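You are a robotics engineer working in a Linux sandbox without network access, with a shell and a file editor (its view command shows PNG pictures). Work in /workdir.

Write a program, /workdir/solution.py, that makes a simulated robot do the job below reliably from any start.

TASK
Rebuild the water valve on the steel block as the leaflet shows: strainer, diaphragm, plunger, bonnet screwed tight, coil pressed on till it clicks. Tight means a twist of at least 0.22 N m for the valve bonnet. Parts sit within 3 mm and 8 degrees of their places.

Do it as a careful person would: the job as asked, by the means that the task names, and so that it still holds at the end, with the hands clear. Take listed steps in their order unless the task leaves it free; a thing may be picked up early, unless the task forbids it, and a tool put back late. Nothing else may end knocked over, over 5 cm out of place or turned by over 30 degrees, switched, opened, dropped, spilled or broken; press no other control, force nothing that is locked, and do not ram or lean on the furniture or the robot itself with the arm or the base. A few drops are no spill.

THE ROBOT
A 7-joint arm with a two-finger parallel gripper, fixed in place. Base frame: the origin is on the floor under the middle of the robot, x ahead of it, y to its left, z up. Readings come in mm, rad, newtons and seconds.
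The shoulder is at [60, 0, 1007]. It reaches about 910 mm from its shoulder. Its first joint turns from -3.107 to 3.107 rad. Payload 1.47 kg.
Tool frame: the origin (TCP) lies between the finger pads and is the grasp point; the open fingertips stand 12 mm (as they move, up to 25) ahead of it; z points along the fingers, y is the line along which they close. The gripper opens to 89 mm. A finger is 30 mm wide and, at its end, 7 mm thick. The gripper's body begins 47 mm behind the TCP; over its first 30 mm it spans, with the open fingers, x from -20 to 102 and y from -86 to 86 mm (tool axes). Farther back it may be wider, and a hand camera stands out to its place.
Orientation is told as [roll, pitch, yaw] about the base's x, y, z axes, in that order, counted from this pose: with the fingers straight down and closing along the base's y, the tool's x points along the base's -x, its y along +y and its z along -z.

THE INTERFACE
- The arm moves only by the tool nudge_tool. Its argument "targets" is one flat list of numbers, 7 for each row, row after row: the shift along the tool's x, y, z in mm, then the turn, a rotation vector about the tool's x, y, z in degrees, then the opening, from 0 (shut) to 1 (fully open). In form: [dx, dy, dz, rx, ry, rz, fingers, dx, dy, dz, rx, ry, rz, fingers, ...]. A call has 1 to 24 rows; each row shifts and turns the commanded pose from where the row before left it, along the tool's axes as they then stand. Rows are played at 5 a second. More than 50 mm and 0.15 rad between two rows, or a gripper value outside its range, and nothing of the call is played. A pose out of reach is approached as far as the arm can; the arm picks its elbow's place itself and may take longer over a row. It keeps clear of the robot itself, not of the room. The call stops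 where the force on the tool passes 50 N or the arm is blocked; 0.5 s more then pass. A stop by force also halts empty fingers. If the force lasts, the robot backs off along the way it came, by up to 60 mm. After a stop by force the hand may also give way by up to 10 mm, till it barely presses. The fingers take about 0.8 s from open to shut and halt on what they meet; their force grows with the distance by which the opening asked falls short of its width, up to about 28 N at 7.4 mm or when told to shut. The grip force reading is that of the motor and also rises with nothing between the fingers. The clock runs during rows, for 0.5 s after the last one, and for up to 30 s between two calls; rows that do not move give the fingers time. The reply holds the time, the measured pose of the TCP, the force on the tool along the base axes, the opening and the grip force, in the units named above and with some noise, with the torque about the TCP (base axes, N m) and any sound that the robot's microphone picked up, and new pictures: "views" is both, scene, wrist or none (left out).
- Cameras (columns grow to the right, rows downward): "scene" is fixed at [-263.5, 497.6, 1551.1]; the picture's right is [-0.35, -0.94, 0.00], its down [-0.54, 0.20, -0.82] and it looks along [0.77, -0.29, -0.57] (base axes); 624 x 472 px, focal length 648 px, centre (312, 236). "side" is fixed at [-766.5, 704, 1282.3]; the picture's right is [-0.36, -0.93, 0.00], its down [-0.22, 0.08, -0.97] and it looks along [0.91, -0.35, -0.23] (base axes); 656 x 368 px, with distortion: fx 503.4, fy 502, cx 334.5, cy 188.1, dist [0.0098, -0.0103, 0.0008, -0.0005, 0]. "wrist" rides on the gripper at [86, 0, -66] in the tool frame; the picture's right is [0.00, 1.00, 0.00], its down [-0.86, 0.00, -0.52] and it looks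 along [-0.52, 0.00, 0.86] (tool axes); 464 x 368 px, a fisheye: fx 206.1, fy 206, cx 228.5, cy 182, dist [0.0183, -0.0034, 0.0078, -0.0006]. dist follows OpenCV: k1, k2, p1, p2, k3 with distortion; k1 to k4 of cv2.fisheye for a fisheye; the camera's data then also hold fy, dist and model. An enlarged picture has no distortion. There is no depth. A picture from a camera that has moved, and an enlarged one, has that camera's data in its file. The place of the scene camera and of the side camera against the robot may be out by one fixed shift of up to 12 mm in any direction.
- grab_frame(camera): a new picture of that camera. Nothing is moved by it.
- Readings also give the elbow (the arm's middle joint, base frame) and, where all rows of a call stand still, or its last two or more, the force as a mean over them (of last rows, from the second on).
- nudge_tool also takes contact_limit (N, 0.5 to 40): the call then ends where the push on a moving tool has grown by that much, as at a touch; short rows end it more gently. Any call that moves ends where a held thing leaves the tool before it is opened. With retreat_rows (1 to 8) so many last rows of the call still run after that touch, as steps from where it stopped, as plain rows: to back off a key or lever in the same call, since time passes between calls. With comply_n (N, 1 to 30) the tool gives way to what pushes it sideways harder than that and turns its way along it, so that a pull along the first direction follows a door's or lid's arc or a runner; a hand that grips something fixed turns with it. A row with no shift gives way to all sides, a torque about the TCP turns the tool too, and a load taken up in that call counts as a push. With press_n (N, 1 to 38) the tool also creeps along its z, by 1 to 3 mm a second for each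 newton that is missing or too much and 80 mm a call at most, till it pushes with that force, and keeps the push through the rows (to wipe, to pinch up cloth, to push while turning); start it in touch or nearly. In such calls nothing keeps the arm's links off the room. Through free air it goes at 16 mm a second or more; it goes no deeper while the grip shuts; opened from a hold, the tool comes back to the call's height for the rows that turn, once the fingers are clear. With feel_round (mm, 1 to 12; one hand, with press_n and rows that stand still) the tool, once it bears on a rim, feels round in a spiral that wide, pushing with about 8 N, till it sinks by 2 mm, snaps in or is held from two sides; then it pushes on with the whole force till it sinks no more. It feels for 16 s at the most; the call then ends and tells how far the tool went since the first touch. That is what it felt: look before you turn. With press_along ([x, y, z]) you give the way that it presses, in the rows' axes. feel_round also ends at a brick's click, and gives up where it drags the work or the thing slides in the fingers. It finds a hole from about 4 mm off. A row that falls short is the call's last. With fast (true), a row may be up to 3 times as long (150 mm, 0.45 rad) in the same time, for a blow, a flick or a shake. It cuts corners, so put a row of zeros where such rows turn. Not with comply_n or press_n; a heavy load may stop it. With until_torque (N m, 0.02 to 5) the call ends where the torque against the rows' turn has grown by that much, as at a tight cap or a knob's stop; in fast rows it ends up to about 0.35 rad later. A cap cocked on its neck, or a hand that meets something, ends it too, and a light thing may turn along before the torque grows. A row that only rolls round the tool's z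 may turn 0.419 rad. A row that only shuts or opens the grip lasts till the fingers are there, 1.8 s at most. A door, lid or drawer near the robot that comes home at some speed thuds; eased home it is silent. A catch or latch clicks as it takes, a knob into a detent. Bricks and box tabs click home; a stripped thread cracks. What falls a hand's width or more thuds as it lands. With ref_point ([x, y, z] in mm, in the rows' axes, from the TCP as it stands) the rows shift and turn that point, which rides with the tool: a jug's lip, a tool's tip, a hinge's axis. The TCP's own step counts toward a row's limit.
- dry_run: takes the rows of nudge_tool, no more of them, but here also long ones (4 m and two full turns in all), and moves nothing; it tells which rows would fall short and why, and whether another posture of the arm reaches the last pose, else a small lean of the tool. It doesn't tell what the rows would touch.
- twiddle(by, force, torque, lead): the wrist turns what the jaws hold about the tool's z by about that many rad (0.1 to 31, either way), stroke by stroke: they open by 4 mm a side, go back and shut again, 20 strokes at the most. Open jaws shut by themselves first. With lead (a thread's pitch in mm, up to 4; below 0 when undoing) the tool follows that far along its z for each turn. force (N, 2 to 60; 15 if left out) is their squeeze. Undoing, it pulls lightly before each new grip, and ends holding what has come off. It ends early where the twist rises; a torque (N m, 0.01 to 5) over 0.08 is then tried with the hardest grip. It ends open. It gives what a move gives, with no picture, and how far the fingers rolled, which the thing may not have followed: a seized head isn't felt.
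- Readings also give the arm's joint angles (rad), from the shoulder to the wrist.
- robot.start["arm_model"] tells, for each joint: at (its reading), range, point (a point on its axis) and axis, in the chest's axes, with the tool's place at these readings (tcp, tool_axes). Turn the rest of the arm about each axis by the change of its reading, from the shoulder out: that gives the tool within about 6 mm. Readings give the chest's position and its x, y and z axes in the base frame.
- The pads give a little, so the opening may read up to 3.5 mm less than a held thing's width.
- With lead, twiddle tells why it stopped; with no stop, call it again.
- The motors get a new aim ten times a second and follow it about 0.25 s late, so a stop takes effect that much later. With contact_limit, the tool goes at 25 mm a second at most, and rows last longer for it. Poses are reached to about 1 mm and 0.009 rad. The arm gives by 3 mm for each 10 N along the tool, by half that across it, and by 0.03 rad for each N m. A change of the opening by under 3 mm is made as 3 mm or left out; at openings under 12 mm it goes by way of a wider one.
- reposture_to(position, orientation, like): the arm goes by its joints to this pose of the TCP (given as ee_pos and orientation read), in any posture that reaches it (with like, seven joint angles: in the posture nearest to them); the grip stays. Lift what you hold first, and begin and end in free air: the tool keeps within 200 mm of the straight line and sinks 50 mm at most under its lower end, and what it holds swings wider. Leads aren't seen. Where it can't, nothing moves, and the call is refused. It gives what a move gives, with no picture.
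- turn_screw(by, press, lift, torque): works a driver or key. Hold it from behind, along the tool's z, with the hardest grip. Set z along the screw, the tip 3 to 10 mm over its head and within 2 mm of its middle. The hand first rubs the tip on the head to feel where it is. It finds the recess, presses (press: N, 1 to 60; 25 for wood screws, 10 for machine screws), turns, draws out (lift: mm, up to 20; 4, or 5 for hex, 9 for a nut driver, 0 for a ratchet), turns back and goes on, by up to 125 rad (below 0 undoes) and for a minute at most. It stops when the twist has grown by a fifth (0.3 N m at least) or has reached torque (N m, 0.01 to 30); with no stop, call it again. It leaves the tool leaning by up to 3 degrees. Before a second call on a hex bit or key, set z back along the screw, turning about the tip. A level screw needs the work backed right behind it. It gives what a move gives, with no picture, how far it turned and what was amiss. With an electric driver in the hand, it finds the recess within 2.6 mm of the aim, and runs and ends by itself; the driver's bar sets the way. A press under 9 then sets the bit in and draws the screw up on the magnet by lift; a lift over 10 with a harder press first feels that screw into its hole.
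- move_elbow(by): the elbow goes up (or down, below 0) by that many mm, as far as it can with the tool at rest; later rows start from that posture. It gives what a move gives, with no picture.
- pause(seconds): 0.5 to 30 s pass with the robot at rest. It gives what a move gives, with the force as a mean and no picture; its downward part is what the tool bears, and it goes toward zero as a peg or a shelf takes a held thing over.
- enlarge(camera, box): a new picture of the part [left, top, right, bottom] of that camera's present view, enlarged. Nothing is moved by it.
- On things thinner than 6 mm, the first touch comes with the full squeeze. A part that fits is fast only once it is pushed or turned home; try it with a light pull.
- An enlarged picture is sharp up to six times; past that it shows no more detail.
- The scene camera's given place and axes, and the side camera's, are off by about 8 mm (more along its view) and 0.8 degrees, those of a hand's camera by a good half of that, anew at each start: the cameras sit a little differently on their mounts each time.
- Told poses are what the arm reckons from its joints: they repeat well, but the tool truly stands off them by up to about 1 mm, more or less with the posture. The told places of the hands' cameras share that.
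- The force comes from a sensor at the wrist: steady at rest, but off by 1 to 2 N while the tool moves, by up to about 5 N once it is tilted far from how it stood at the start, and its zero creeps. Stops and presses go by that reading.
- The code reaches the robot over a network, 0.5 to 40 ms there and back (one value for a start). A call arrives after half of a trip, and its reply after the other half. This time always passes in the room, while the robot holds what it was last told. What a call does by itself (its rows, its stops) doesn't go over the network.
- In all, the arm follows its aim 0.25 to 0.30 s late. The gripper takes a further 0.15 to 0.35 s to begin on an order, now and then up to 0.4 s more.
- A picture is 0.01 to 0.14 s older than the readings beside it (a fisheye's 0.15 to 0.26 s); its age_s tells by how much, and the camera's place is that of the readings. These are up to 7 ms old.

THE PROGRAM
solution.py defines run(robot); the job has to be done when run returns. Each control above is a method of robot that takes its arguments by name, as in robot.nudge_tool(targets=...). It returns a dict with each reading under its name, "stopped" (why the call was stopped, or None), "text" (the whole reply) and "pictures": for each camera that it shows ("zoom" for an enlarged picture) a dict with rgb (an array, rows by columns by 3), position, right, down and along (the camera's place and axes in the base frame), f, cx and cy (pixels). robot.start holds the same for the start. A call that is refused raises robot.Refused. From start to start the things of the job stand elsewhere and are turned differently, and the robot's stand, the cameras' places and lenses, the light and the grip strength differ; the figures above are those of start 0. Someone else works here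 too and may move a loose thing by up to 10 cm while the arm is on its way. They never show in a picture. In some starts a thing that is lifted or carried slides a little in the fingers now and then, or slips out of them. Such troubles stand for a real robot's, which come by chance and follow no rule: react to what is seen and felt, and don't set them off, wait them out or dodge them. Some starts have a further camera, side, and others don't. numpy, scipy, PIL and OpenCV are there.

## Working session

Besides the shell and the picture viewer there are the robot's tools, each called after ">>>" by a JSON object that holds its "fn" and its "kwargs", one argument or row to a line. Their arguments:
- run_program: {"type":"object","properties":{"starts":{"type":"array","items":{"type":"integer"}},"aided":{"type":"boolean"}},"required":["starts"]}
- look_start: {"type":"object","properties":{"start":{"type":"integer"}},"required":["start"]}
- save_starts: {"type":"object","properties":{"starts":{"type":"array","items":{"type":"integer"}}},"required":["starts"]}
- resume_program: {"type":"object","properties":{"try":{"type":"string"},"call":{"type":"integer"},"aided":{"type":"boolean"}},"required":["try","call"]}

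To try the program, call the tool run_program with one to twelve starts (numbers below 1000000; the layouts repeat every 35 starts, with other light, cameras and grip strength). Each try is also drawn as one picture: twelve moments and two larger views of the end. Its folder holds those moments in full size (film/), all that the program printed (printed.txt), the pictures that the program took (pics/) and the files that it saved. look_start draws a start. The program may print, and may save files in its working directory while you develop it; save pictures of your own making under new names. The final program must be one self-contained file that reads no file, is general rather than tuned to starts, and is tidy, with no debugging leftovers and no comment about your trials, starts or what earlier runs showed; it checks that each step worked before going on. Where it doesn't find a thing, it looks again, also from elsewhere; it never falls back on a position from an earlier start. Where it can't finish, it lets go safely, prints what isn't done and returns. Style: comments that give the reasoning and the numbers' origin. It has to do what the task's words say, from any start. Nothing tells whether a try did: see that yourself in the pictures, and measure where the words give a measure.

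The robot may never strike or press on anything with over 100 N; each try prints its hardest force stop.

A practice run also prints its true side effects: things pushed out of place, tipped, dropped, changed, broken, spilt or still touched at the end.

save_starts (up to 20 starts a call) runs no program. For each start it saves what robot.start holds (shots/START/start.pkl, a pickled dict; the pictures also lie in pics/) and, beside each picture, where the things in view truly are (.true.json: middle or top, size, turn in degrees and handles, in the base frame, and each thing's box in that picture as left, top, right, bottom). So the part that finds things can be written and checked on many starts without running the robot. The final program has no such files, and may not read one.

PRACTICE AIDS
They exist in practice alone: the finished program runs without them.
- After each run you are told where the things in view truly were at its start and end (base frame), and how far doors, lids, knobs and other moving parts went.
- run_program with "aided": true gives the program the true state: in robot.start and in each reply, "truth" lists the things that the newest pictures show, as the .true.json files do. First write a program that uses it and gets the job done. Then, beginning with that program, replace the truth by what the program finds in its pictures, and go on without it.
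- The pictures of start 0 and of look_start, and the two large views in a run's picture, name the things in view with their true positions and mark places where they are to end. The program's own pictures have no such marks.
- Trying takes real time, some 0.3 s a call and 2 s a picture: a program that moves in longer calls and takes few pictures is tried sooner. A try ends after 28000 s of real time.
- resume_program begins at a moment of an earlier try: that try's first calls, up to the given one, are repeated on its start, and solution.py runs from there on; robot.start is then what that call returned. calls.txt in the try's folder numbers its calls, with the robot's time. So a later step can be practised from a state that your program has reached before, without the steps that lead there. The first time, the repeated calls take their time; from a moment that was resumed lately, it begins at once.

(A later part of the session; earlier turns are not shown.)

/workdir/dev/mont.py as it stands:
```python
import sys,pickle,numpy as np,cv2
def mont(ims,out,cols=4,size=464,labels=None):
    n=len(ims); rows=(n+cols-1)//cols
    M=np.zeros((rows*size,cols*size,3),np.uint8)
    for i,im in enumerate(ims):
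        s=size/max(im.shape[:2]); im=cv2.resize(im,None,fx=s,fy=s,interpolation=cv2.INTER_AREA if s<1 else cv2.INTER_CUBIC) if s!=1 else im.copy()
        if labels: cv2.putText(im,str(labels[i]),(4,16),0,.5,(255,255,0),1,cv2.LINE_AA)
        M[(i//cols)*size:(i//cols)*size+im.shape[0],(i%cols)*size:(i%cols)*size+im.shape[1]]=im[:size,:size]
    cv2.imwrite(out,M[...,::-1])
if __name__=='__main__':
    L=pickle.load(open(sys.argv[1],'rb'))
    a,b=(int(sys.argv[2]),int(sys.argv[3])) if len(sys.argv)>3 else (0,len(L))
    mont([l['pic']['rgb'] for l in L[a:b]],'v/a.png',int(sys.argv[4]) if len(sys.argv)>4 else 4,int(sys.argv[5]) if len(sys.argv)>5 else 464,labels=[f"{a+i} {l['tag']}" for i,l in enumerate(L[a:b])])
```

```bash
cd /workdir; cat src/7_*.py
```

```text
# ---------------------------------------------------------------- handling

LEANS = np.array([0, 9, -9, 16, -16, 24, -24]) * DEG  # of the hand against a part's axis, to gain reach
STEEPEST = 62 * DEG  # a hand tilted further over the table would touch it with the box on its back
HOVER = 7.0  # between a carried part and what it is to meet


def grip_width(part, in_hand):
    """How far apart the pads stand in a grip from above: further than usual on the ends of a tab."""
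    return max(part.grip[0], np.ptp(carry(in_hand, part.skin[part.skin[:, 2] > part.grip[1]])[:, 1]))


def top_grip(part, spin, lean):
    """The tool's pose in the part's frame. Leaning lowers one end of the pads, so they hold higher up."""
    _, height, ahead = part.grip
    axes = turn(z=spin) @ pose_of((0, 0, 0), FINGERS_DOWN) @ turn(y=lean)
    return shift(z=height + 12 * np.tan(abs(lean))) @ axes @ shift(-ahead, 0, -fingertip(grip_width(part, inv(axes))))


def stand_off(part, in_hand):
    """How far the hand draws back from a grip to have the part 12 mm past its fingertips, in full view."""
    return fingertip(0) + 12 - carry(in_hand, part.skin)[:, 2].min()


def last_stretch(pose):
    """Poses along the last 30 mm of the way into a grip."""
    return [pose @ shift(z=-back) for back in (0, 15, 30)]


def tip_edges(opening):
    """Points on the two pads' ends, counted from the fingertips' middle."""
    return np.array([(x, side * (opening / 2 + y), 0) for x in (-15, -5, 5, 15) for side in (-1, 1) for y in (0, 7)])


def on_pads(points):
    """How far each point lies inside the pads' edges. The points are counted from the fingertips' middle."""
    return np.minimum(PAD_HALF - np.abs(points[:, 0]), -points[:, 2])


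def square_hold(points):
    """How the pads would meet these points: how far inside their edges, about which y, and how far apart.

    The first is 0 unless they touch at places that face each other within 14 degrees, well inside their friction.
    """
    points = points[on_pads(points) > -1]
    if len(points) < 8:
        return 0, 0, 0
    y = points[:, 1]
    left, right = points[y < y.min() + 0.4], points[y > y.max() - 0.4]
    facing = norm((left.mean(0) - right.mean(0))[::2]) < 0.25 * np.ptp(y) and np.ptp(y) > 3.5
    return facing * min(on_pads(left).max(), on_pads(right).max()), midway(y), np.ptp(y)


def stands(part):
    return tilt_of(part.pose) < 35 * DEG


def grip_spins(part):
    """The ways to hold a part from above, each with its drawback: a round part any way, the coil clear of its terminal.

    A hand can lean only along its pads. Where that gains no reach, the tab is held by its ends and not its flats.
    """
    if part.repeat == np.pi:
        return zip(circle(4), (0, 20, 0.5, 20))
    if part.repeat:
        return zip(np.radians([-90, -70, -110, 90, 70, 110]), np.arange(6) / 2)
    return zip(circle(18), np.zeros(18))


class Hands(Finder):
    """Takes parts up and puts them down."""

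    def approach(self, part, pose):
        """Goes to the stand-off of a grip, looking on the way. Returns the part's pose as seen from there."""
        arm, near, known = self.arm, self.standing_off(part, pose), [(other, other.pose) for other in self.loose()]
        middle, views, poses = part.middle(), [], []
        # Things may have been moved meanwhile. So the first look is from high up, the camera over the part.
        for stop in near @ shift(-70, 0, -50), near:
            if not self.travel(stop):
                if stop is near:
                    raise Upset(f"there is no clear way to the {part.name}")
                continue
            views.append(self.close_up(part, part.pose))
            found, share = self.measure(part, part.pose, views[-1])
            poses.append(found)
            if share < SEEN - 0.07:
                part.mirages.append(middle)
                self.lost_at, part.pose = middle, None
                raise Upset(f"the {part.name} is not where it was")
            if stop is not near:
                self.review(arm.zoom(middle, 120), middle)
                for other, before in known:  # one that was not found again is at least kept clear of
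                    other.pose = before if other.pose is None or other is part else other.pose
        if len(views) == 2:
            self.check_stance(part, views, poses)
        return poses[-1]

    def take(self, part, pose, width, opening):
        """Grips the part with the tool at this pose, corrected by a last look from just above."""
        arm = self.arm
        arm.set_opening(opening)
        found = self.approach(part, pose)
        # The fingers follow the part's axis, and its turn about it only where they hold it by its key.
        change = wrap(heading(found[:3, 2]) - heading(part.pose[:3, 2])) if is_lying(found) else 0.0
        if part.repeat and not is_lying(found):
            change = wrap(heading(found[:3, 0]) - heading(part.pose[:3, 0]), part.repeat)
        pose = shift(*part.middle(found)[:2]) @ turn(z=change) @ shift(*-part.middle()[:2]) @ pose
        part.pose = found
        if abs(change) > 20 * DEG or self.clearance(last_stretch(pose), opening, part).min() < 0.3:
            raise Upset(f"the {part.name} or its neighbour has moved")
        above = pose @ shift(z=-0.8 * norm(pose[:3, 3] - arm.aim[:3, 3]))
        if arm.feel(arm.corrected(above), arm.corrected(pose), force=5, step=3):
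            if norm(arm.tool[:3, 3] - pose[:3, 3]) > 2.5:
                raise Upset(f"the fingers met something beside the {part.name}")
            arm.move([shift(z=1) @ arm.aim])  # that was the ground, a little higher than it looked
        self.shut_on(part, width)
        in_hand = inv(arm.tool) @ found
        # The pads have squared it up and centred it.
        axis, middle = in_hand[:3, 2], part.middle(in_hand)
        squaring = turn(*np.cross(axis, (0, -axis[1], 0)) * (abs(axis[1]) < 0.3))
        in_hand = shift(*middle) @ squaring @ shift(*-middle) @ in_hand
        points = carry(shift(z=-fingertip(width)) @ in_hand, part.skin)
        in_hand = shift(y=-midway(points[on_pads(points) > -2, 1])) @ in_hand
        if part.soft:  # it flattens along the tool's y, so its own y is taken to lie that way
            in_hand = in_hand @ turn(z=heading(in_hand[1, :2]) - np.pi / 2)
            part.squeeze = arm.width / width
        self.held, self.in_hand, self.as_gripped = part, in_hand, in_hand
        self.held_width, self.taken_from, arm.dropped = arm.width, part.middle(), False
        self.lift()

    def shut_on(self, part, width):
        """The full grip: in a lighter one, a part that touches a rim swings round unfelt."""
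        self.arm.set_opening(0)
        # The pads' give hides up to 3.5 mm of the width. A coil caught by its terminal may roll on to its wall.
        least = 0.35 * width if part.soft else min(width, part.grip[0]) - 4.5
        if not max(least, EMPTY) < self.arm.width < width + 2:
            raise Upset(f"the fingers did not get the {part.name}")

    def opening_for(self, part, pose, width):
        """Up to 9 mm of room a side, less where a neighbour is nearer than that."""
        way = last_stretch(pose)
        return max((width + 2 * room for room in (9, 6, 4)),
                   key=lambda opening: min(self.clearance(way, opening, part).min(), (opening - width) / 2 + 3))

    def standing_off(self, part, pose):
        return pose @ shift(z=-stand_off(part, inv(pose) @ part.pose))

    def lift(self):
        """Straight up till the held part is clear of the ground, or of the valve if it was in it."""
        arm, part = self.arm, self.held
        base = carry(arm.tool @ self.in_hand, part.skin)[:, 2].min()
        in_valve = norm((part.middle(arm.tool @ self.in_hand) - (self.body.pose @ part.seat)[:3, 3])[:2]) < 25
        rise = self.table + part.mouth + HOVER - base if in_valve else self.table + BOARD_RIM + 12 - base
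        if rise > 0:
            arm.move(between(arm.aim, shift(z=rise) @ arm.aim, 8))

    def let_go(self, room=6.0):
        """Opens the fingers by so much a side and draws them back past the part."""
        arm, part = self.arm, self.held
        part.pose, width = arm.tool @ self.in_hand, arm.width / part.squeeze
        self.held, part.squeeze = None, 1.0
        arm.set_opening(width + 2 * room + 1)
        arm.back_off(stand_off(part, self.in_hand))

    def let_go_by_feel(self):
        """For a hold that is not known: straight down on to whatever lies below."""
        arm, part = self.arm, self.held
        if arm.width > EMPTY:
            arm.feel(shift(z=self.table + 20 - arm.aim[2, 3]) @ arm.aim, force=4)
        self.held, self.lost_at, part.pose, part.squeeze = None, arm.tool[:3, 3], None, 1.0

    def placings(self, part, in_hand, planned=False):
        """The spins of the part at its seat for which the hand is in reach and clear, least roll first."""
        home, rise = self.body.pose @ part.seat, shift(z=part.mouth + HOVER - part.seat[2, 3])
        spins = np.arange(0, 2 * np.pi - 0.01, part.repeat or 20 * DEG)
        poses = [(spin, home @ turn(z=spin) @ inv(in_hand)) for spin in spins]
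        for spin, pose in sorted(poses, key=lambda entry: norm(rotvec(inv(self.arm.aim) @ entry[1]))):
            gaps = self.clearance([pose, rise @ pose], grip_width(part, in_hand) + 13, part)
            stops = rise @ pose, pose, pose @ shift(z=-min(stand_off(part, in_hand), 30))
            if gaps[0] > 0.5 and gaps[1] > 5 and all(self.reachable(stop, planned) for stop in stops):
                yield spin

    def usable(self, part, grips, planned=False):
        """Those of the grips, each a (tool pose, width), that are clear and in reach."""
        for pose, width in grips:
            if self.clearance(last_stretch(pose), width + 8, part).min() > 0.8 and self.reachable(pose, planned):
                yield pose, width

    def grab(self, part, grips):
        """Takes the part by the first of the grips that the hand can get to. Returns whether there was one."""
        for pose, width in self.usable(part, grips):
            opening = self.opening_for(part, pose, width)
            if self.route(self.standing_off(part, pose), opening):
                self.take(part, pose, width, opening)
                return True
        return False

    def top_grips(self, part):
        """The grips of an upright part: the roomiest, least leaning and nearest first."""
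        upright = shift(*part.pose[:3, 3]) @ turn(z=heading(part.pose[:3, 0]))
        upright, options = part.pose if tilt_of(part.pose) > 4 * DEG else upright, []
        for lean, (spin, drawback) in product(LEANS, grip_spins(part)):
            grip = top_grip(part, spin, lean)
            pose, width = upright @ grip, grip_width(part, inv(grip))
            gap = self.clearance(last_stretch(pose), width + 10, part).min()
            detour = 0 if part.repeat else 0.3 * norm(rotvec(inv(self.arm.aim) @ pose))
            if gap > 1:
                options.append((min(gap, 8) - abs(lean) / DEG / 3 - drawback - detour, pose, width))
        return [(pose, width) for _, pose, width in sorted(options, key=lambda entry: -entry[0])]

    def fits(self, part, grip):
        """Whether the part can be brought into its seat with the tool at this pose in the part's frame."""
        return any(True for _ in self.placings(part, inv(grip), planned=True))

    def fitting_grips(self, part):
        for pose, width in self.top_grips(part):
            if self.reachable(pose) and self.fits(part, inv(part.pose) @ pose):
                yield pose, width

    def side_grips(self, part):
        """The grips from which a toppled part can be set upright, or an upside-down one on its side.

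        The fingers close across the axis, and lean over the part's top end: what they lean now,
        they need not tilt later. The camera is on that side, so that tilting takes it up, not down.
        """
        tip, ground = tilt_of(part.pose), self.ground(part.middle())
        bearings, goal = ([heading(part.pose[:3, 2])], 0) if is_lying(part.pose) else (circle(8), part.tips[0] * DEG)
        skin, options = carry(part.pose, part.skin), []
        for (narrowest, low, high), bearing, lean in product(part.waists, bearings, np.arange(0, 45, 5) * DEG):
            left = max(0, tip - lean - STEEPEST)  # the lean with which it would be set down
            if left > goal + part.rights:
                continue
            waist = carry(part.pose, np.linspace(low, high, 20)[:, None] * UP)
            axes = turn(z=bearing) @ turn(y=lean) @ turn(z=np.pi) @ pose_of((0, 0, 0), FINGERS_DOWN)
            # A terminal that sticks out to the side is gripped too.
            across = (skin - waist[0])[(low <= part.skin[:, 2]) & (part.skin[:, 2] <= high)] @ axes[:3, 1]
            width = np.ptp(across)
            fingers = np.vstack([box.surface(3.0) for box in finger_boxes(width + 3)[::5]])
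            upright = turn(z=bearing) @ turn(y=left - tip) @ turn(z=-bearing)
            base = carry(upright, skin)[:, 2].min()
            # It is better to let go of a part that is near its rest, sits low and is held by its round wall.
            drawback = abs(left - goal) / DEG / 3 + (carry(upright, part.middle())[2] - base + width - narrowest) / 2
            for along in range(-24, 25, 2):
                pose = shift(*waist.mean(0)) @ axes @ shift(along, midway(across), 10 - fingertip(width))
                pose = pose @ shift(z=min(0, carry(pose, fingers)[:, 2].min() - ground - 1.5) / np.cos(lean))
                x, _, z = carry(inv(pose), waist).T
                held = np.mean((np.abs(x) < PAD_HALF - 1) & (z < fingertip(width) - 1.5)) * (high - low)
                spare = carry(upright @ pose, fingers)[:, 2].min() - base
                if held > 2.5 and spare > 1.5 and part.distance(carry(pose, fingers)).min() > 1:
                    options.append((min(held, 16) + min(spare, 4) - drawback, pose, width))
        return [(pose, width) for _, pose, width in sorted(options, key=lambda entry: -entry[0])]

    def any_grips(self, part):
        """Grips that are only good for moving a part: all in which the pads meet it squarely, the best first."""
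        skin = carry(part.pose, np.vstack([solid.surface(1.5) for solid in part.solids]))
        spins = heading(part.pose[:3, 2]) + circle(4) if is_lying(part.pose) else heading(part.pose[:3, 0]) + circle(8)
        tilts = [(0, lean) for lean in (0, 12, -12, 24, -24, 40, -40)] + [(10, 0), (-10, 0)]
        reach, options = part.size // 4 * 4, []
        for spin, tilt in product(spins, tilts):
            frame = tool_pose(part.middle(), spin) @ turn(*np.radians(tilt))
            points = carry(inv(frame), skin)
            for along, depth in product(np.arange(-reach - 8, reach + 9, 4), np.arange(-reach, reach, 2)):
                bite, centre, width = square_hold(points - (along, 0, depth))
                if bite > 2:
                    tips = frame @ shift(along, centre, depth)
                    gap = self.distance(carry(tips, tip_edges(width + 8)), part).min()
                    # Room counts as much as a firm hold; then come an upright hand, a central hold and a narrow one.
                    worth = min(bite, 6) + min(gap, 4) - np.abs(tilt) @ (0.4, 0.1) - abs(along) / 8 - width / 15
                    if gap > 0.8:
                        options.append((worth, tips @ shift(z=-fingertip(width)), width))
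        for _, pose, width in sorted(options, key=lambda entry: -entry[0]):
            if part.distance(carry(pose, hand_skin(width + 4))).min() > 1:
                yield pose, width

    def fetch(self, part):
        """Ends with the part in the fingers, ready for its seat. It is stood up and given room as needed."""
        if not any(self.fits(part, top_grip(part, spin, lean)) for lean in LEANS for spin, _ in grip_spins(part)):
            raise Upset(f"the seat of the {part.name} is out of reach")
        for _ in range(5):
            if stands(part):
                if self.grab(part, self.fitting_grips(part)):
                    return
                self.make_room(part)
            elif self.grab(part, self.side_grips(part)):
                self.see_in_hand()
                self.put_down(self.upright_holds(), self.free_spots(self.taken_from))
            else:
                self.make_room(part)
            self.survey(part)
        raise Upset(f"the {part.name} does not come to stand where it can be taken")

    def make_room(self, part):
        """Moves a cramped part to an open place as it is, or else a neighbour that hems it in."""
        gaps = {other: norm(other.middle() - part.middle()) for other in self.loose() if other.pose is not None}
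        for other in sorted(gaps, key=gaps.get):
            if gaps[other] < 90 and self.grab(other, self.any_grips(other)):
                self.see_in_hand()
                return self.put_down([pose_of((0, 0, 0), self.arm.aim[:3, :3])], self.free_spots())
        raise Upset(f"there is no room to take the {part.name}")

    def free_spots(self, first=None):
        """The most open places on the board, after the one given unless that is at the valve."""
        spots = [first] if first is not None and self.body.distance(first) > 15 else []
        floor = grid(70, 10)
        floor = carry(self.board.pose, floor[np.abs(floor[:, 1]) < 40] + (BOARD_FLOOR + 10) * UP)
        room = [thing.distance(floor) for thing in self.things(self.held, self.board)]
        room = np.min(room + [self.board.solids[-1].distance(carry(inv(self.board.pose), floor))], axis=0)
        for spot in floor[np.argsort(-np.minimum(room, 45) + 0.1 * norm(floor - floor.mean(0), axis=1))]:
            if len(spots) < 8 and all(norm((spot - other)[:2]) > 25 for other in spots):
                spots.append(spot)
        return spots

    def upright_holds(self):
        """Attitudes of the hand that hold the part as upright as it can tilt, and then less so."""
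        # The tilt that would right it. The other way, the camera allows 30 degrees only.
        slant = max(wrap(np.arctan2(self.in_hand[0, 2], -self.in_hand[2, 2]) - 1) + 1, -30 * DEG)
        limits = STEEPEST, STEEPEST - 5 * DEG, STEEPEST - 12 * DEG, 0
        return [pose_of((0, 0, 0), FINGERS_DOWN) @ turn(y=np.clip(slant, -most, most)) for most in limits]

    def settled(self, part, pose):
        """How the part comes to rest if it is let go at this pose on the ground."""
        if tilt_of(pose) > 2 * part.rights:
            return pose
        middle, rocking = part.middle(pose), turn(*unit(np.cross(pose[:3, 2], UP)) * tilt_of(pose))
        return shift(*middle[:2], self.ground(middle)) @ part.resting(rocking @ pose)

    def handy(self, pose):
        """Whether the held part, let go with the tool at this pose, could be taken on towards its seat."""
        part = self.held
        part.pose = self.settled(part, pose @ self.in_hand)
        grips = self.fitting_grips(part) if stands(part) else self.side_grips(part)
        return any(self.usable(part, grips, planned=True))

    def set_downs(self, attitude, spots):
        """The tool poses that set the held part on the ground with room to let go: roomy and near ones first."""
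        arm, part, options = self.arm, self.held, []
        opening = arm.width / part.squeeze + 13
        for (rank, spot), yaw in product(enumerate(spots), circle(12)):
            resting = shift(*spot[:2], self.ground(spot)) @ part.resting(turn(z=yaw) @ attitude @ self.in_hand)
            way = [resting @ inv(self.in_hand) @ shift(z=-back) for back in (0, 30, 60)]
            swept = np.vstack([carry(resting, part.skin)] + [carry(pose, hand_skin(opening)) for pose in way])
            if self.distance(swept + 10 * UP).min() > 6 and self.clearance(way[:1], opening)[0] > 0.8:
                if all(self.reachable(pose) for pose in way[::2]):
                    room = min([25] + [other.distance(swept).min() for other in self.screens(part)])
                    options.append((norm(rotvec(inv(arm.aim) @ way[0])) + 0.3 * rank - room / 6, way[0]))
        return [pose for _, pose in sorted(options, key=lambda entry: entry[0])]

    def put_down(self, attitudes, spots):
        """Sets the held part down and lets go, with the first attitude that has room, turned any way."""
        arm, part = self.arm, self.held
        for attitude in attitudes:
            poses = self.set_downs(attitude, spots)
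            for pose in chain(filter(self.handy, poses[:40]), poses):
                if self.travel(shift(z=20) @ pose):
                    arm.feel(*[arm.corrected(shift(z=z) @ pose) for z in (6, -4)], force=3, step=1.5)
                    self.let_go()
                    self.lost_at, part.pose = part.middle(), self.settled(part, part.pose)
                    return
        raise Upset(f"there is no room to put the {part.name} down")
```

```bash
cd /workdir; cat src/8_*.py
```

```text
# ---------------------------------------------------------------- the job

TIGHT_AT, PITCH = 43.7, 2.4  # the bonnet's base over the table when it is home, and its thread
TWIST = 0.26  # N m: the 0.22 asked and a margin for the sensor's noise; the pads slip at about twice this
RIBS = 20
CREEP = 0.033  # rad a row near home; four of these make a brisk row, of the 0.15 allowed
CLICKED_AT = 66.5  # the coil's base once its clip has taken
# How far a tab or terminal may be turned, of the task's 8 degrees. Later steps and measuring each add about 1.
TURN_AT_FIRST, TURN_AT_LAST = 4 * DEG, 7 * DEG
ATTEMPTS = 10


class Job(Hands):
    block_yaw = None  # before the screwing, which can drag the block round: it lies loose on the table

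    def insert(self, part):
        """Lowers the held part into its seat, by sight and then by feel, and lets go."""
        arm = self.arm
        rise = part.mouth + HOVER - part.seat[2, 3]

        def pose_at(height, spin):
            return self.body.pose @ part.seat @ shift(z=height) @ turn(z=spin) @ inv(self.in_hand)

        def off_seat():
            return inv(self.body.pose @ part.seat) @ arm.tool @ self.in_hand

        def line_up():
            for spin in self.placings(part, self.in_hand):
                if self.travel(pose_at(rise, spin)):
                    return spin
            raise Upset(f"there is no clear way to the valve with the {part.name}")

        self.see_in_hand()
        spin = line_up()
        # The seats forgive about 1 mm. A part that catches although it seems in line is tried a little
        # to each side: first along the tool's x, in which the camera is least sure.
        for offset in (0, 0), (0, 0), (1.3, 0), (-1.3, 0), (0, 1.1), (0, -1.1):
            for _ in range(3):
                self.see_in_hand()
                self.track_body()
                off = off_seat()
                if norm(off[:2, 3]) < 3 and tilt_of(off) < 2 * DEG and off[2, 3] > rise - HOVER + 3:
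                    break
                spin = line_up()
            if self.clearance([pose_at(0, spin)], arm.width)[0] < 0:
                raise Upset(f"the {part.name} has slid too far in the fingers")
            aside = shift(*arm.tool[:2, :2] @ offset)
            arm.feel(*[aside @ arm.corrected(pose_at(height, spin)) for height in (rise - HOVER + 2, -3)], force=4)
            if off_seat()[2, 3] < (part.rim - part.seat[2, 3]) / 2:
                return self.let_go()
            self.lift()
        raise Upset(f"the {part.name} does not go in")

    def install(self, part):
        """Fetches a part, puts it in and makes sure that it is there."""
        if part in self.fitted:
            return
        if not (self.near_valve(part) and self.seated(part, part.seat, TURN_AT_FIRST)):
            if part.pose is None or not self.near_valve(part):
                self.survey(part)
            self.fetch(part)
            self.arm.heard = ""
            self.insert(part)
            if not self.seated(part, part.seat, TURN_AT_FIRST):
                raise Upset(f"the {part.name} does not sit right")
        self.fitted.append(part)
        self.lost_at = None

    def near_valve(self, part):
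        place = self.lost_at if part.pose is None else part.middle()
        return place is not None and norm((place - (self.body.pose @ part.seat)[:3, 3])[:2]) < 25

    def over_chamber(self, height):
        """A point on the bonnet's axis with the base's axes, which stay put if the block is dragged round."""
        return shift(*carry(self.body.pose, np.array([CHAMBER_X, 0, height])))

    def arc(self, bonnet):
        """The longest run of grips round the bonnet, clockwise, that are in reach and clear all the way down."""
        best, opening = [], bonnet.grip[0] + 14
        outward = heading(bonnet.pose[:3, 3] - self.arm.joints.shoulder)
        for lean in LEANS:
            grips = []
            for roll in np.arange(-2.6, 2.61, 4 * CREEP):
                grip = top_grip(bonnet, outward - np.pi - roll, lean)
                ends = [self.over_chamber(height) @ grip for height in (TIGHT_AT, bonnet.seat[2, 3] + 14)]
                clear = self.clearance(ends, opening, bonnet).min() > 4
                grips = grips + [grip] if clear and all(self.reachable(pose) for pose in ends) else []
                best = grips if len(grips) > len(best) else best
            if len(best) > 15:
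                break
        if len(best) < 6:
            raise Upset("there is no room to turn the bonnet")
        return best

    def read_bonnet(self, bonnet):
        """The bonnet's height in the body's frame, and the turn of its ribs within their spacing."""
        self.track_body()
        view = self.arm.zoom(bonnet.middle(), bonnet.size + 6)
        axis = self.body.pose @ shift(CHAMBER_X)
        guesses = [axis @ shift(z=bonnet.pose[2, 3] - self.table + dz) for dz in (0, -1.5, 1.5)]
        tries = [fit([view], bonnet, guess, [.15, .15, 2, .004, .004, 0], 1.5) for guess in guesses]
        pose, share = max(tries, key=lambda entry: entry[1])
        if share < SEEN:
            if bonnet.pose[2, 3] > self.table + bonnet.seat[2, 3] - 1:  # the thread has not taken: put it on anew
                self.fitted.remove(bonnet)
            raise Upset("the bonnet does not sit square on the valve")
        bonnet.pose = pose
        angles = heading(carry(inv(axis), view.eye)) + np.linspace(-1, 1, 120) * 2 * np.pi / RIBS * 2
        wall = np.array([np.c_[23 * np.cos(angles), 23 * np.sin(angles), z + 0 * angles] for z in range(5, 16, 2)])
        pixels = view.project(carry(bonnet.pose, wall)).astype(np.float32)
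        shade = cv2.remap(view.rgb.mean(2).astype(np.float32), pixels, None, cv2.INTER_LINEAR).mean(0)
        ribs = np.angle(np.sum(np.gradient(shade) * np.hanning(len(shade)) * np.exp(1j * RIBS * angles))) / RIBS
        return bonnet.pose[2, 3] - self.table, ribs

    def turn_till_resisted(self, poses, zero):
        """Returns whether the twist rose on the way. A call counts the rise from its own start, so it starts slack."""
        for first in range(0, len(poses), 24):
            if self.arm.torque[2] - zero > 0.1 or self.arm.play(poses[first:first + 24], until_torque=0.2):
                return True
        return False

    def bears_twist(self, poses, zero):
        """Winds the wrist on pose by pose. Returns whether the twist stood above TWIST at three rests running.

        The block slides at little more than that, so it is watched while the twist is up.
        """
        arm, twists, first = self.arm, [], heading(self.body.pose[:3, 0])
        for count, pose in enumerate(poses):
            arm.play([pose])
            twists.append(arm.torque[2] - zero)
            if count % 3 == 2 and max(twists[-3:]) > TWIST / 2:
                self.track_body()
                if abs(wrap(heading(self.body.pose[:3, 0]) - first)) > 3 * DEG:
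                    break
        return any(min(twists[i - 3:i]) > TWIST for i in range(3, len(twists) + 1))

    def stroke(self, bonnet, grips, height):
        """Grips, turns, opens and winds back. Returns whether the bonnet bore the twist from the very start."""
        arm, width, zero = self.arm, bonnet.grip[0], self.arm.torque[2]

        def pose_at(angle, z):
            return arm.corrected(self.over_chamber(z) @ turn(z=-angle) @ grips[0])

        angles = CREEP * np.arange(4 * len(grips) - 3)
        heights = height - PITCH * angles / (2 * np.pi)
        # Till the thread has taken, it is pressed on lightly: 1 mm of the arm's give is 2 to 3 N.
        press = 1.0 if height > bonnet.seat[2, 3] - 1 else 0.0
        poses = [pose_at(angle, z - press) for angle, z in zip(angles, heights)]
        self.shut_on(bonnet, width)
        # It resists over its last 0.7 mm, and the height is good to 0.6 mm. Above both, the rows are brisk.
        rows = [pose for i, pose in enumerate(poses) if i % 4 == 0 or heights[i] < TIGHT_AT + 1.3]
        resisted = self.turn_till_resisted(rows[1:], zero)
        met = arm.got_to(poses)
        # The twist that the pads pass on rises and falls every 30 degrees as they slide round the bonnet.
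        # So the wrist winds on by 45, which takes in a peak wherever it began.
        bore_it = resisted and self.bears_twist(poses[met + 1:][:24], zero)
        done = arm.got_to(poses)
        arm.set_opening(width + 14)
        bonnet.pose = shift(z=heights[done] - height) @ bonnet.pose
        arm.move([pose_at(angle, heights[done]) for angle in [*angles[done:0:-4], 0]])
        return bore_it and angles[met] < 20 * DEG

    def screw_down(self, bonnet):
        """Turns the bonnet home stroke by stroke.

        Over its last quarter turn it sticks and slips, so one stop proves little. It counts as tight
        once it is down and has borne the twist in three grips running while its ribs stayed put.
        """
        self.install(bonnet)
        arm, grips = self.arm, self.arc(bonnet)
        arm.set_opening(bonnet.grip[0] + 14)
        grip = self.over_chamber(bonnet.pose[2, 3] - self.table) @ grips[0]
        if not self.travel(self.drawn_in(self.standing_off(bonnet, grip))):
            raise Upset("there is no clear way to the bonnet")
        height, _ = self.read_bonnet(bonnet)
        if arm.feel(*[arm.corrected(self.over_chamber(height + z) @ grips[0]) for z in (14, 0)], force=5, step=3):
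            raise Upset("the fingers met something beside the bonnet")
        arm.move([arm.aim])
        (height, ribs), stood = self.read_bonnet(bonnet), 0
        if self.block_yaw is None:
            self.block_yaw = heading(self.body.pose[:3, 0])
        for _ in range(40):
            bore_it = self.stroke(bonnet, grips, height)
            before, (height, ribs) = ribs, self.read_bonnet(bonnet)
            # The ribs are good to 2 degrees. Within one rib's spacing, they tell how far it went.
            stood = stood + 1 if bore_it and abs(wrap(ribs - before, 2 * np.pi / RIBS)) < 4 * DEG else 0
            # If the block keeps giving way first, further grips would turn only the block.
            dragged = abs(wrap(heading(self.body.pose[:3, 0]) - self.block_yaw))
            if height < TIGHT_AT + 1.5 and (stood >= 3 or bore_it and dragged > 15 * DEG):
                return arm.back_off(stand_off(bonnet, inv(grips[0])))
            if dragged > 22 * DEG:  # one more stroke could take it past the task's 30
                raise GiveUp("the block turns before the bonnet is tight")
        raise Upset("the bonnet does not come tight")

    def clicked(self):
        """Whether the clip was heard since the last part was put on."""
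        return "snap" in self.arm.heard or "click" in self.arm.heard

    def press_home(self, coil):
        """Presses on the coil's top, a fingertip each side of the bonnet's tube, till its clip takes.

        The grip alone would slide at 16 N, and the clip needs about 20.
        """
        self.install(coil)
        if self.clicked():
            return
        arm, opening = self.arm, 18.5
        arm.set_opening(opening)
        top = self.body.pose @ coil.seat @ shift(z=coil.height)
        # Leaning, the fingertips bear with their lower edge, so that edge goes over the middle.
        poses = [top @ turn(z=spin) @ pose_of((0, 0, 0), FINGERS_DOWN) @ turn(y=lean)
                 @ shift(PAD_HALF * np.sign(lean), 0, -fingertip(opening)) for lean in LEANS for spin in circle(12)]
        poses.sort(key=lambda pose: 10 * tilt_of(pose @ turn(y=np.pi)) + norm(rotvec(inv(arm.aim) @ pose)))
        pose = next((p for p in poses if self.reachable(p) and self.travel(shift(z=14) @ p)), None)
        if pose is None:
            raise Upset("there is no clear way to the top of the coil")
        before = self.body.pose
        self.track_body()
        pose = arm.corrected(self.body.pose @ inv(before) @ pose)
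        touched = arm.feel(shift(z=8) @ pose, shift(z=-6) @ pose, force=4)
        if not touched or arm.tool[2, 3] > pose[2, 3] + 2.5:
            raise Upset("the fingers did not land on the coil")
        landed = arm.aim
        for force in 26, 36:  # each push counts from a slack arm; arm and fingers give by under 1 mm a newton
            arm.feel(shift(z=-0.9 * force) @ landed, force=force, step=1)
            arm.move(between(arm.aim, shift(z=3) @ landed, 8))
            if self.clicked():
                return arm.move(between(arm.aim, shift(z=25) @ pose, 8))
        self.fitted.remove(coil)  # how it sits is looked at again before another push
        raise Upset("the coil has not clicked")

    def check_result(self):
        """A last look at the two parts that still show."""
        strainer, coil = self.parts[0], self.parts[-1]
        self.install(strainer)
        if not self.seated(strainer, strainer.seat, TURN_AT_LAST):
            self.fitted.remove(strainer)
            raise Upset("the strainer does not sit right")
        known = coil.pose
        if not self.seated(coil, shift(CHAMBER_X, 0, CLICKED_AT), TURN_AT_LAST):
            coil.pose = known
            raise Upset("the coil does not sit right")

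    def stand_clear(self):
        self.arm.set_opening(self.arm.width + 14)
        self.arm.back_off(50)
        self.arm.raise_elbow()

    def recover(self):
        """Ends with the hand empty and clear, and with the valve's place known."""
        if self.held:
            self.arm.play([self.arm.aim] * 6)  # fingers that have lost their hold need time to shut
            if not self.holding():
                self.let_go_by_feel()
        if self.held:
            self.lift()
        else:
            self.stand_clear()
        if self.valve_lost:
            self.refind_body()
        if self.held:
            with suppress(Upset):  # unseen, it still goes down by feel
                self.see_in_hand()
            self.put_down(self.upright_holds(), self.free_spots(self.taken_from))

    def rebuild(self):
        bonnet, coil = self.parts[3:]
        self.to_do = [("find the valve and the parts", self.get_bearings)]
        self.to_do += [(f"fit the {part.name}", partial(self.install, part)) for part in self.parts[:4]]
        self.to_do += [("screw the bonnet tight", partial(self.screw_down, bonnet)),
                       ("fit the coil", partial(self.install, coil)),
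                       ("press the coil home", partial(self.press_home, coil)),
                       ("check the result", self.check_result),
                       ("take the hand away", self.stand_clear)]
        while self.to_do:
            name, step = self.to_do[0]
            for attempt in range(ATTEMPTS):
                try:
                    if attempt:
                        self.recover()
                    step()
                    break
                except GiveUp:
                    raise
                except Exception as trouble:  # an upset, a refused call or a fit with no solution: look afresh
                    print(f"{name}: {trouble}")
            else:
                raise GiveUp(f"{ATTEMPTS} attempts to {name} failed")
            self.to_do.pop(0)

    def let_go_safely(self):
        """Sets down what is held, if need be on whatever lies below, and stands clear."""
        self.valve_lost = False
        with suppress(Exception):
            return self.recover()
        with suppress(Exception):
            if self.held:
                self.let_go_by_feel()
            self.stand_clear()


def run(robot):
    job = Job(robot)
    try:
        job.rebuild()
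        print("The valve is rebuilt.")
    except GiveUp as reason:
        job.let_go_safely()
        print(f"Stopped: {reason}. Not done: {', '.join(name for name, _ in job.to_do)}.")
```

```bash
cd /workdir; sed -n 88,122p src/2_*.py; ls runs | tail -15; ls runs/059_start213; cat runs/059_start213/printed.txt; cat dev/pm.py; cat dev/hook_resume.py; cat build.sh
```

```text
    pins = [Box((x - 0.4, x + 0.4), (21.9, 28), (13.5, 18.4)) for x in (-5, 5)]
    pin_edges = [line((x, *a), (x, *b), 2.5) for x in (-5.4, -4.6, 4.6, 5.4)
                 for a, b in (((22, 13.5), (28, 13.5)), ((28, 13.5), (28, 18.4)), ((28, 18.4), (22, 18.4)))]
    strainer = Part(
        "strainer", [Tube(9.1, (0, 12.9)), Box(*tab)],
        [ring(9.1, z) for z in (1.15, 2.8, 10.7, 12.9)], [(9.1, 1, 12.9)],
        seat=(INLET_X, 0, 42), mouth=56, rim=51, grip=(3.9, 16.5, 5), waists=[(18.2, 1, 12.9)],
        tips=(90,), rights=24, colour="blue", key=[box_edges(*tab)], repeat=np.pi)
    diaphragm = Part(
        "diaphragm", [Tube(14, (0, 3.2)), Tube(8, (3, 12.5)), Tube(8, (12.5, 19.5), 5.6)],
        [ring(14, 3), ring(8, 4.1), ring(8, 20.1), ring(5.55, 18.9)], [(8, 4.1, 20)],
        seat=(CHAMBER_X, 0, 44), mouth=54, rim=51, grip=(16, 12.5, 4), waists=[(16, 4, 20), (28, 0, 3.2)],
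        tips=(110, 180), rights=48, colour="black", soft=True)
    plunger = Part(
        "plunger", [Tube(5, (1.2, 26.8)), Tube(3.8, (0, 28))],
        [ring(5, z, step=1.5) for z in (1.2, 13.2, 14.8, 26.8)] + [ring(3.8, z) for z in (0, 28)], [(5, 1.2, 26.8)],
        seat=(CHAMBER_X, 0, 57), mouth=64, rim=63, grip=(10, 13, 5), waists=[(10, 1, 26.8)],
        tips=(90,), rights=10)
    bonnet = Part(
        "bonnet", [Tube(22.7, (0, 19), 19), Tube(22.7, (12, 19)), Tube(13, (19, 23)), Tube(7.5, (23, 54.5)),
                   Tube(5.9, (54, 56))],
        [ring(23, 0.3), ring(23, 19.1), ring(13, 23.1), ring(13, 20.1), ring(7.5, 23.1), ring(7.5, 54.5),
         ring(5.9, 56)], [(23, 0.5, 19), (7.5, 23, 54.5)],
        seat=(CHAMBER_X, 0, 51), mouth=86, rim=54, grip=(46, 8, 0), waists=[(15, 24, 54.5)],
        tips=(90, 113), rights=20)
    coil = Part(
        "coil", [Tube(16, (0.8, 27.2), 9.5), Tube(15.2, (0, 2), 9.5), Tube(15.2, (1.5, 28), 8), Box(*terminal), *pins],
        [ring(16, z) for z in (0.85, 2.85, 25.15, 27.15)] + [ring(9.5, 0), ring(8, 1.5), ring(8, 28)], [(16, 1, 27)],
        seat=(CHAMBER_X, 0, 67.8), mouth=100, rim=75, grip=(32, 9, 0), waists=[(32, 1, 27)],
        tips=(90, 180), rights=28, colour="red", key=[box_edges(*terminal), *pin_edges], repeat=2 * np.pi, alike=True)
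    return [strainer, diaphragm, plunger, bonnet, coil]


FULL_OPENING = 88.7
EMPTY = 1.2  # shut fingers with nothing between them read less than this
056_start1
057_start1
058_start1
059_start210
059_start213
059_start215
059_start217
059_start219
059_start222
059_start224
059_start226
059_start228
059_start232
059_start236
059_start241
calls.txt
film
film.png
pics
printed.txt
solution.py
fit the strainer: there is no clear way to the valve with the strainer
fit the strainer: the move was stopped (stopped in row 12: the held thing left the tool; the commanded pose is now the measured one)
fit the diaphragm: the hand met something on its way down
fit the diaphragm: the hand met something on its way down
fit the diaphragm: the hand met something on its way down
fit the diaphragm: the hand met something on its way down
fit the diaphragm: the hand met something on its way down
fit the diaphragm: the hand met something on its way down
fit the diaphragm: the hand met something on its way down
fit the diaphragm: the hand met something on its way down
fit the diaphragm: the hand met something on its way down
fit the diaphragm: the hand met something on its way down
Stopped: 10 attempts to fit the diaphragm failed. Not done: fit the diaphragm, fit the plunger, fit the bonnet, screw the bonnet tight, fit the coil, press the coil home, check the result, take the hand away.
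import cv2,sys,glob,os
from mont import mont
fs=sorted(glob.glob(f'/workdir/runs/{sys.argv[1]}/pics/*_zoom.png'))[int(sys.argv[2]):int(sys.argv[3])]
c=int(sys.argv[4]) if len(sys.argv)>4 else 6
mont([cv2.imread(f)[...,::-1] for f in fs],sys.argv[5] if len(sys.argv)>5 else '/workdir/v/a.png',c,1500//c,labels=[f'{int(sys.argv[2])+i}:'+os.path.basename(f)[:3] for i,f in enumerate(fs)])

_run2=run; _gb=Job.get_bearings
def _g(self):
    _gb(self)
    for p in self.parts[:3]: p.pose=self.body.pose@p.seat; self.fitted.append(p)
    self.lost_at=np.array([480.,380,750])
Job.get_bearings=_g
def run(robot):
    robot.start.setdefault('arm_model',{'at': [1.14249, -0.27925, -0.53791, 2.03418, -0.14172, 1.35158, -2.48709], 'range': [[-3.05433, 3.05433], [-2.02458, 2.05949], [-3.05433, 3.05433], [-0.05236, 3.15905], [-3.05433, 3.05433], [-1.65806, 3.10669], [-3.05433, 3.05433]], 'point': [[60.0, 0.0, 0.0], [60.0, 0.0, 0.0], [26.5, -73.5, 281.6], [68.9, -45.2, 294.1], [354.4, 159.3, 294.3], [354.4, 159.3, 294.3], [414.5, 205.7, 197.2]], 'axis': [[0.0, 0.0, 1.0], [-0.9097, 0.4153, 0.0], [-0.1145, -0.2508, 0.9613], [-0.5767, 0.8047, 0.1412], [0.7748, 0.5935, -0.2179], [-0.6075, 0.7943, 0.0035], [-0.0025, 0.0025, -1.0]], 'slides': [False, False, False, False, False, False, False], 'tcp': [414.1, 206.1, 47.4], 'tool_axes': [[-1.0, 0.0016, 0.0025], [0.0016, 1.0, 0.0025], [-0.0025, 0.0025, -1.0]]})
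    robot.start['pictures']=dict(wrist=robot.grab_frame(camera='wrist')['pictures']['wrist'],scene=robot.grab_frame(camera='scene')['pictures']['scene'])
    _run2(robot)

#!/bin/bash
cd /workdir; python3 - "$@" <<'P'
import glob,sys
fs=sorted(glob.glob('src/[1-9]_*.py'))
if 'dbg' in sys.argv: fs+=['dev/tail.py','dev/tail2.py']
open('solution.py','w').write('\n\n\n'.join(open(f).read().strip('\n') for f in fs)+'\n')
P
python3 -c "import solution" 
```

```bash
cd /workdir; sed -n 120,200p runs/059_start213/calls.txt | cut -c1-200; ls runs/059_start213/pics | grep png | sed -n 150,200p | tr '\n' ' '
```

```text
120 195.3 s nudge_tool
121 198.4 s nudge_tool
122 198.4 s enlarge
123 198.5 s enlarge
124 198.6 s enlarge
125 202.4 s nudge_tool
126 203.6 s nudge_tool
127 205.5 s nudge_tool
128 206.6 s nudge_tool
129 206.7 s enlarge
130 208.8 s nudge_tool
131 210.1 s nudge_tool
132 211.7 s nudge_tool
133 211.7 s enlarge
134 213.4 s nudge_tool
135 215.9 s nudge_tool
136 217.2 s nudge_tool
137 218.9 s nudge_tool
138 219.0 s enlarge
139 222.4 s nudge_tool
140 224.4 s nudge_tool
141 226.9 s nudge_tool
142 228.1 s nudge_tool
143 229.4 s nudge_tool
144 230.7 s nudge_tool
145 232.7 s nudge_tool
146 233.9 s nudge_tool
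147 235.8 s nudge_tool
148 235.8 s enlarge
149 236.0 s enlarge
150 236.1 s enlarge
151 236.3 s enlarge
152 247.6 s enlarge
153 264.1 s nudge_tool
154 269.5 s nudge_tool
155 270.5 s nudge_tool
156 270.5 s enlarge
157 270.7 s enlarge
158 270.8 s enlarge
159 275.1 s nudge_tool
160 276.3 s nudge_tool
161 277.2 s nudge_tool
162 278.4 s nudge_tool
163 278.4 s enlarge
164 280.5 s nudge_tool
165 281.7 s nudge_tool
166 283.2 s nudge_tool
167 283.2 s enlarge
168 286.5 s nudge_tool
169 287.8 s nudge_tool
170 290.3 s nudge_tool
171 291.5 s nudge_tool
172 295.3 s nudge_tool
173 296.4 s nudge_tool
174 298.2 s nudge_tool
175 299.4 s nudge_tool
176 301.1 s nudge_tool
177 301.1 s enlarge
178 301.3 s enlarge
179 303.0 s nudge_tool
180 308.4 s nudge_tool
181 309.8 s nudge_tool
182 310.9 s nudge_tool
183 310.9 s enlarge
184 311.1 s enlarge
185 314.7 s nudge_tool
186 315.9 s nudge_tool
187 317.8 s nudge_tool
188 318.9 s nudge_tool
189 319.0 s enlarge
190 321.1 s nudge_tool
191 322.4 s nudge_tool
192 324.0 s nudge_tool
193 324.0 s enlarge
194 325.7 s nudge_tool
195 327.6 s nudge_tool
196 329.0 s nudge_tool
197 330.8 s nudge_tool
198 330.8 s enlarge
199 334.2 s nudge_tool
200 336.2 s nudge_tool
```

```bash
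cd /workdir; sed -n 200,300p runs/059_start213/calls.txt | cut -c1-200 | tr '\n' ';'; ls runs/059_start213/pics | grep png | tr '\n' ' '
```

```text
200 336.2 s nudge_tool;201 338.7 s nudge_tool;202 339.9 s nudge_tool;203 343.9 s nudge_tool;204 345.2 s nudge_tool;205 347.0 s nudge_tool;206 348.2 s nudge_tool;207 349.9 s nudge_tool;208 349.9 s enlarge;209 350.1 s enlarge;210 350.3 s enlarge;211 352.4 s nudge_tool;212 357.8 s nudge_tool;213 359.1 s nudge_tool;214 360.3 s nudge_tool;215 360.3 s enlarge;216 360.4 s enlarge;217 364.1 s nudge_tool;218 365.2 s nudge_tool;219 367.2 s nudge_tool;220 368.3 s nudge_tool;221 368.3 s enlarge;222 370.5 s nudge_tool;223 371.8 s nudge_tool;224 373.3 s nudge_tool;225 373.4 s enlarge;226 375.1 s nudge_tool;227 377.0 s nudge_tool;228 378.3 s nudge_tool;229 380.1 s nudge_tool;230 380.1 s enlarge;231 383.6 s nudge_tool;232 385.5 s nudge_tool;233 388.0 s nudge_tool;234 389.2 s nudge_tool;235 393.2 s nudge_tool;236 394.3 s nudge_tool;237 396.3 s nudge_tool;238 397.5 s nudge_tool;239 399.2 s nudge_tool;240 400.4 s nudge_tool;241 400.4 s enlarge;242 400.5 s enlarge;243 400.7 s enlarge;244 402.8 s nudge_tool;245 408.1 s nudge_tool;246 409.5 s nudge_tool;247 410.6 s nudge_tool;248 410.7 s enlarge;249 410.8 s enlarge;250 414.4 s nudge_tool;251 415.6 s nudge_tool;252 417.6 s nudge_tool;253 418.7 s nudge_tool;254 418.7 s enlarge;255 420.8 s nudge_tool;256 422.2 s nudge_tool;257 423.7 s nudge_tool;258 423.7 s enlarge;259 425.4 s nudge_tool;260 427.4 s nudge_tool;261 428.7 s nudge_tool;262 430.4 s nudge_tool;263 430.5 s enlarge;264 433.9 s nudge_tool;265 435.9 s nudge_tool;266 438.4 s nudge_tool;267 439.5 s nudge_tool;268 443.2 s nudge_tool;269 444.3 s nudge_tool;270 446.1 s nudge_tool;271 447.3 s nudge_tool;272 449.0 s nudge_tool;273 449.0 s enlarge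;274 449.2 s enlarge;275 451.1 s nudge_tool;276 456.5 s nudge_tool;277 457.8 s nudge_tool;278 459.0 s nudge_tool;279 459.0 s enlarge;280 459.1 s enlarge;281 462.8 s nudge_tool;282 463.9 s nudge_tool;283 465.9 s nudge_tool;284 467.0 s nudge_tool;285 467.0 s enlarge;286 469.2 s nudge_tool;287 470.5 s nudge_tool;288 472.0 s nudge_tool;289 472.1 s enlarge;290 473.8 s nudge_tool;291 475.7 s nudge_tool;292 477.1 s nudge_tool;293 478.8 s nudge_tool;294 478.8 s enlarge;295 482.0 s nudge_tool;296 483.9 s nudge_tool;297 486.4 s nudge_tool;298 487.6 s nudge_tool;299 491.4 s nudge_tool;300 492.6 s nudge_tool;000_scene.png 000_side.png 000_wrist.png 004_wrist.png 007_wrist.png 011_wrist.png 013_wrist.png 016_zoom.png 018_zoom.png 021_zoom.png 023_zoom.png 026_zoom.png 028_zoom.png 033_zoom.png 036_zoom.png 037_zoom.png 038_zoom.png 039_zoom.png 040_zoom.png 041_zoom.png 043_zoom.png 047_zoom.png 048_zoom.png 049_zoom.png 055_zoom.png 060_zoom.png 075_zoom.png 076_zoom.png 077_zoom.png 082_zoom.png 083_zoom.png 084_zoom.png 090_zoom.png 095_zoom.png 098_zoom.png 108_zoom.png 109_zoom.png 115_zoom.png 116_zoom.png 117_zoom.png 118_zoom.png 124_zoom.png 129_zoom.png 137_zoom.png 138_zoom.png 140_zoom.png 141_zoom.png 143_zoom.png 144_zoom.png 148_zoom.png 149_zoom.png 150_zoom.png 155_zoom.png 160_zoom.png 165_zoom.png 177_zoom.png 178_zoom.png 179_zoom.png 180_zoom.png 181_zoom.png 186_zoom.png 187_zoom.png 188_zoom.png 194_zoom.png 198_zoom.png 209_zoom.png 210_zoom.png 216_zoom.png 217_zoom.png 222_zoom.png 226_zoom.png 232_zoom.png 243_zoom.png 244_zoom.png 245_zoom.png 250_zoom.png 251_zoom.png 257_zoom.png 261_zoom.png 266_zoom.png 278_zoom.png 279_zoom.png 280_zoom.png 286_zoom.png 287_zoom.png 292_zoom.png 296_zoom.png 302_zoom.png 312_zoom.png 313_zoom.png 319_zoom.png 320_zoom.png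 325_zoom.png 329_zoom.png 334_zoom.png 345_zoom.png 346_zoom.png 347_zoom.png 353_zoom.png 354_zoom.png 359_zoom.png 363_zoom.png 368_zoom.png 379_zoom.png 380_zoom.png 385_zoom.png 386_zoom.png 392_zoom.png 396_zoom.png 401_zoom.png 412_zoom.png 413_zoom.png 414_zoom.png 419_zoom.png 420_zoom.png 425_zoom.png 429_zoom.png 434_zoom.png 445_zoom.png 446_zoom.png 451_zoom.png 452_zoom.png 458_zoom.png 462_zoom.png 467_zoom.png 477_zoom.png 478_zoom.png 484_zoom.png 485_zoom.png 490_zoom.png 494_zoom.png 499_zoom.png 
```

```bash
cd /workdir; ls runs/059_start213/pics/*_zoom.png | cat -n | sed -n 28,70p | awk '{print $1-1, $2}' | sed 's#runs/059_start213/pics/##' | tr '\n' ' '; cd dev; python3 pm.py 059_start213 31 61 6
```

```text
27 098_zoom.png 28 108_zoom.png 29 109_zoom.png 30 115_zoom.png 31 116_zoom.png 32 117_zoom.png 33 118_zoom.png 34 124_zoom.png 35 129_zoom.png 36 137_zoom.png 37 138_zoom.png 38 140_zoom.png 39 141_zoom.png 40 143_zoom.png 41 144_zoom.png 42 148_zoom.png 43 149_zoom.png 44 150_zoom.png 45 155_zoom.png 46 160_zoom.png 47 165_zoom.png 48 177_zoom.png 49 178_zoom.png 50 179_zoom.png 51 180_zoom.png 52 181_zoom.png 53 186_zoom.png 54 187_zoom.png 55 188_zoom.png 56 194_zoom.png 57 198_zoom.png 58 209_zoom.png 59 210_zoom.png 60 216_zoom.png 61 217_zoom.png 62 222_zoom.png 63 226_zoom.png 64 232_zoom.png 65 243_zoom.png 66 244_zoom.png 67 245_zoom.png 68 250_zoom.png 69 251_zoom.png 
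```

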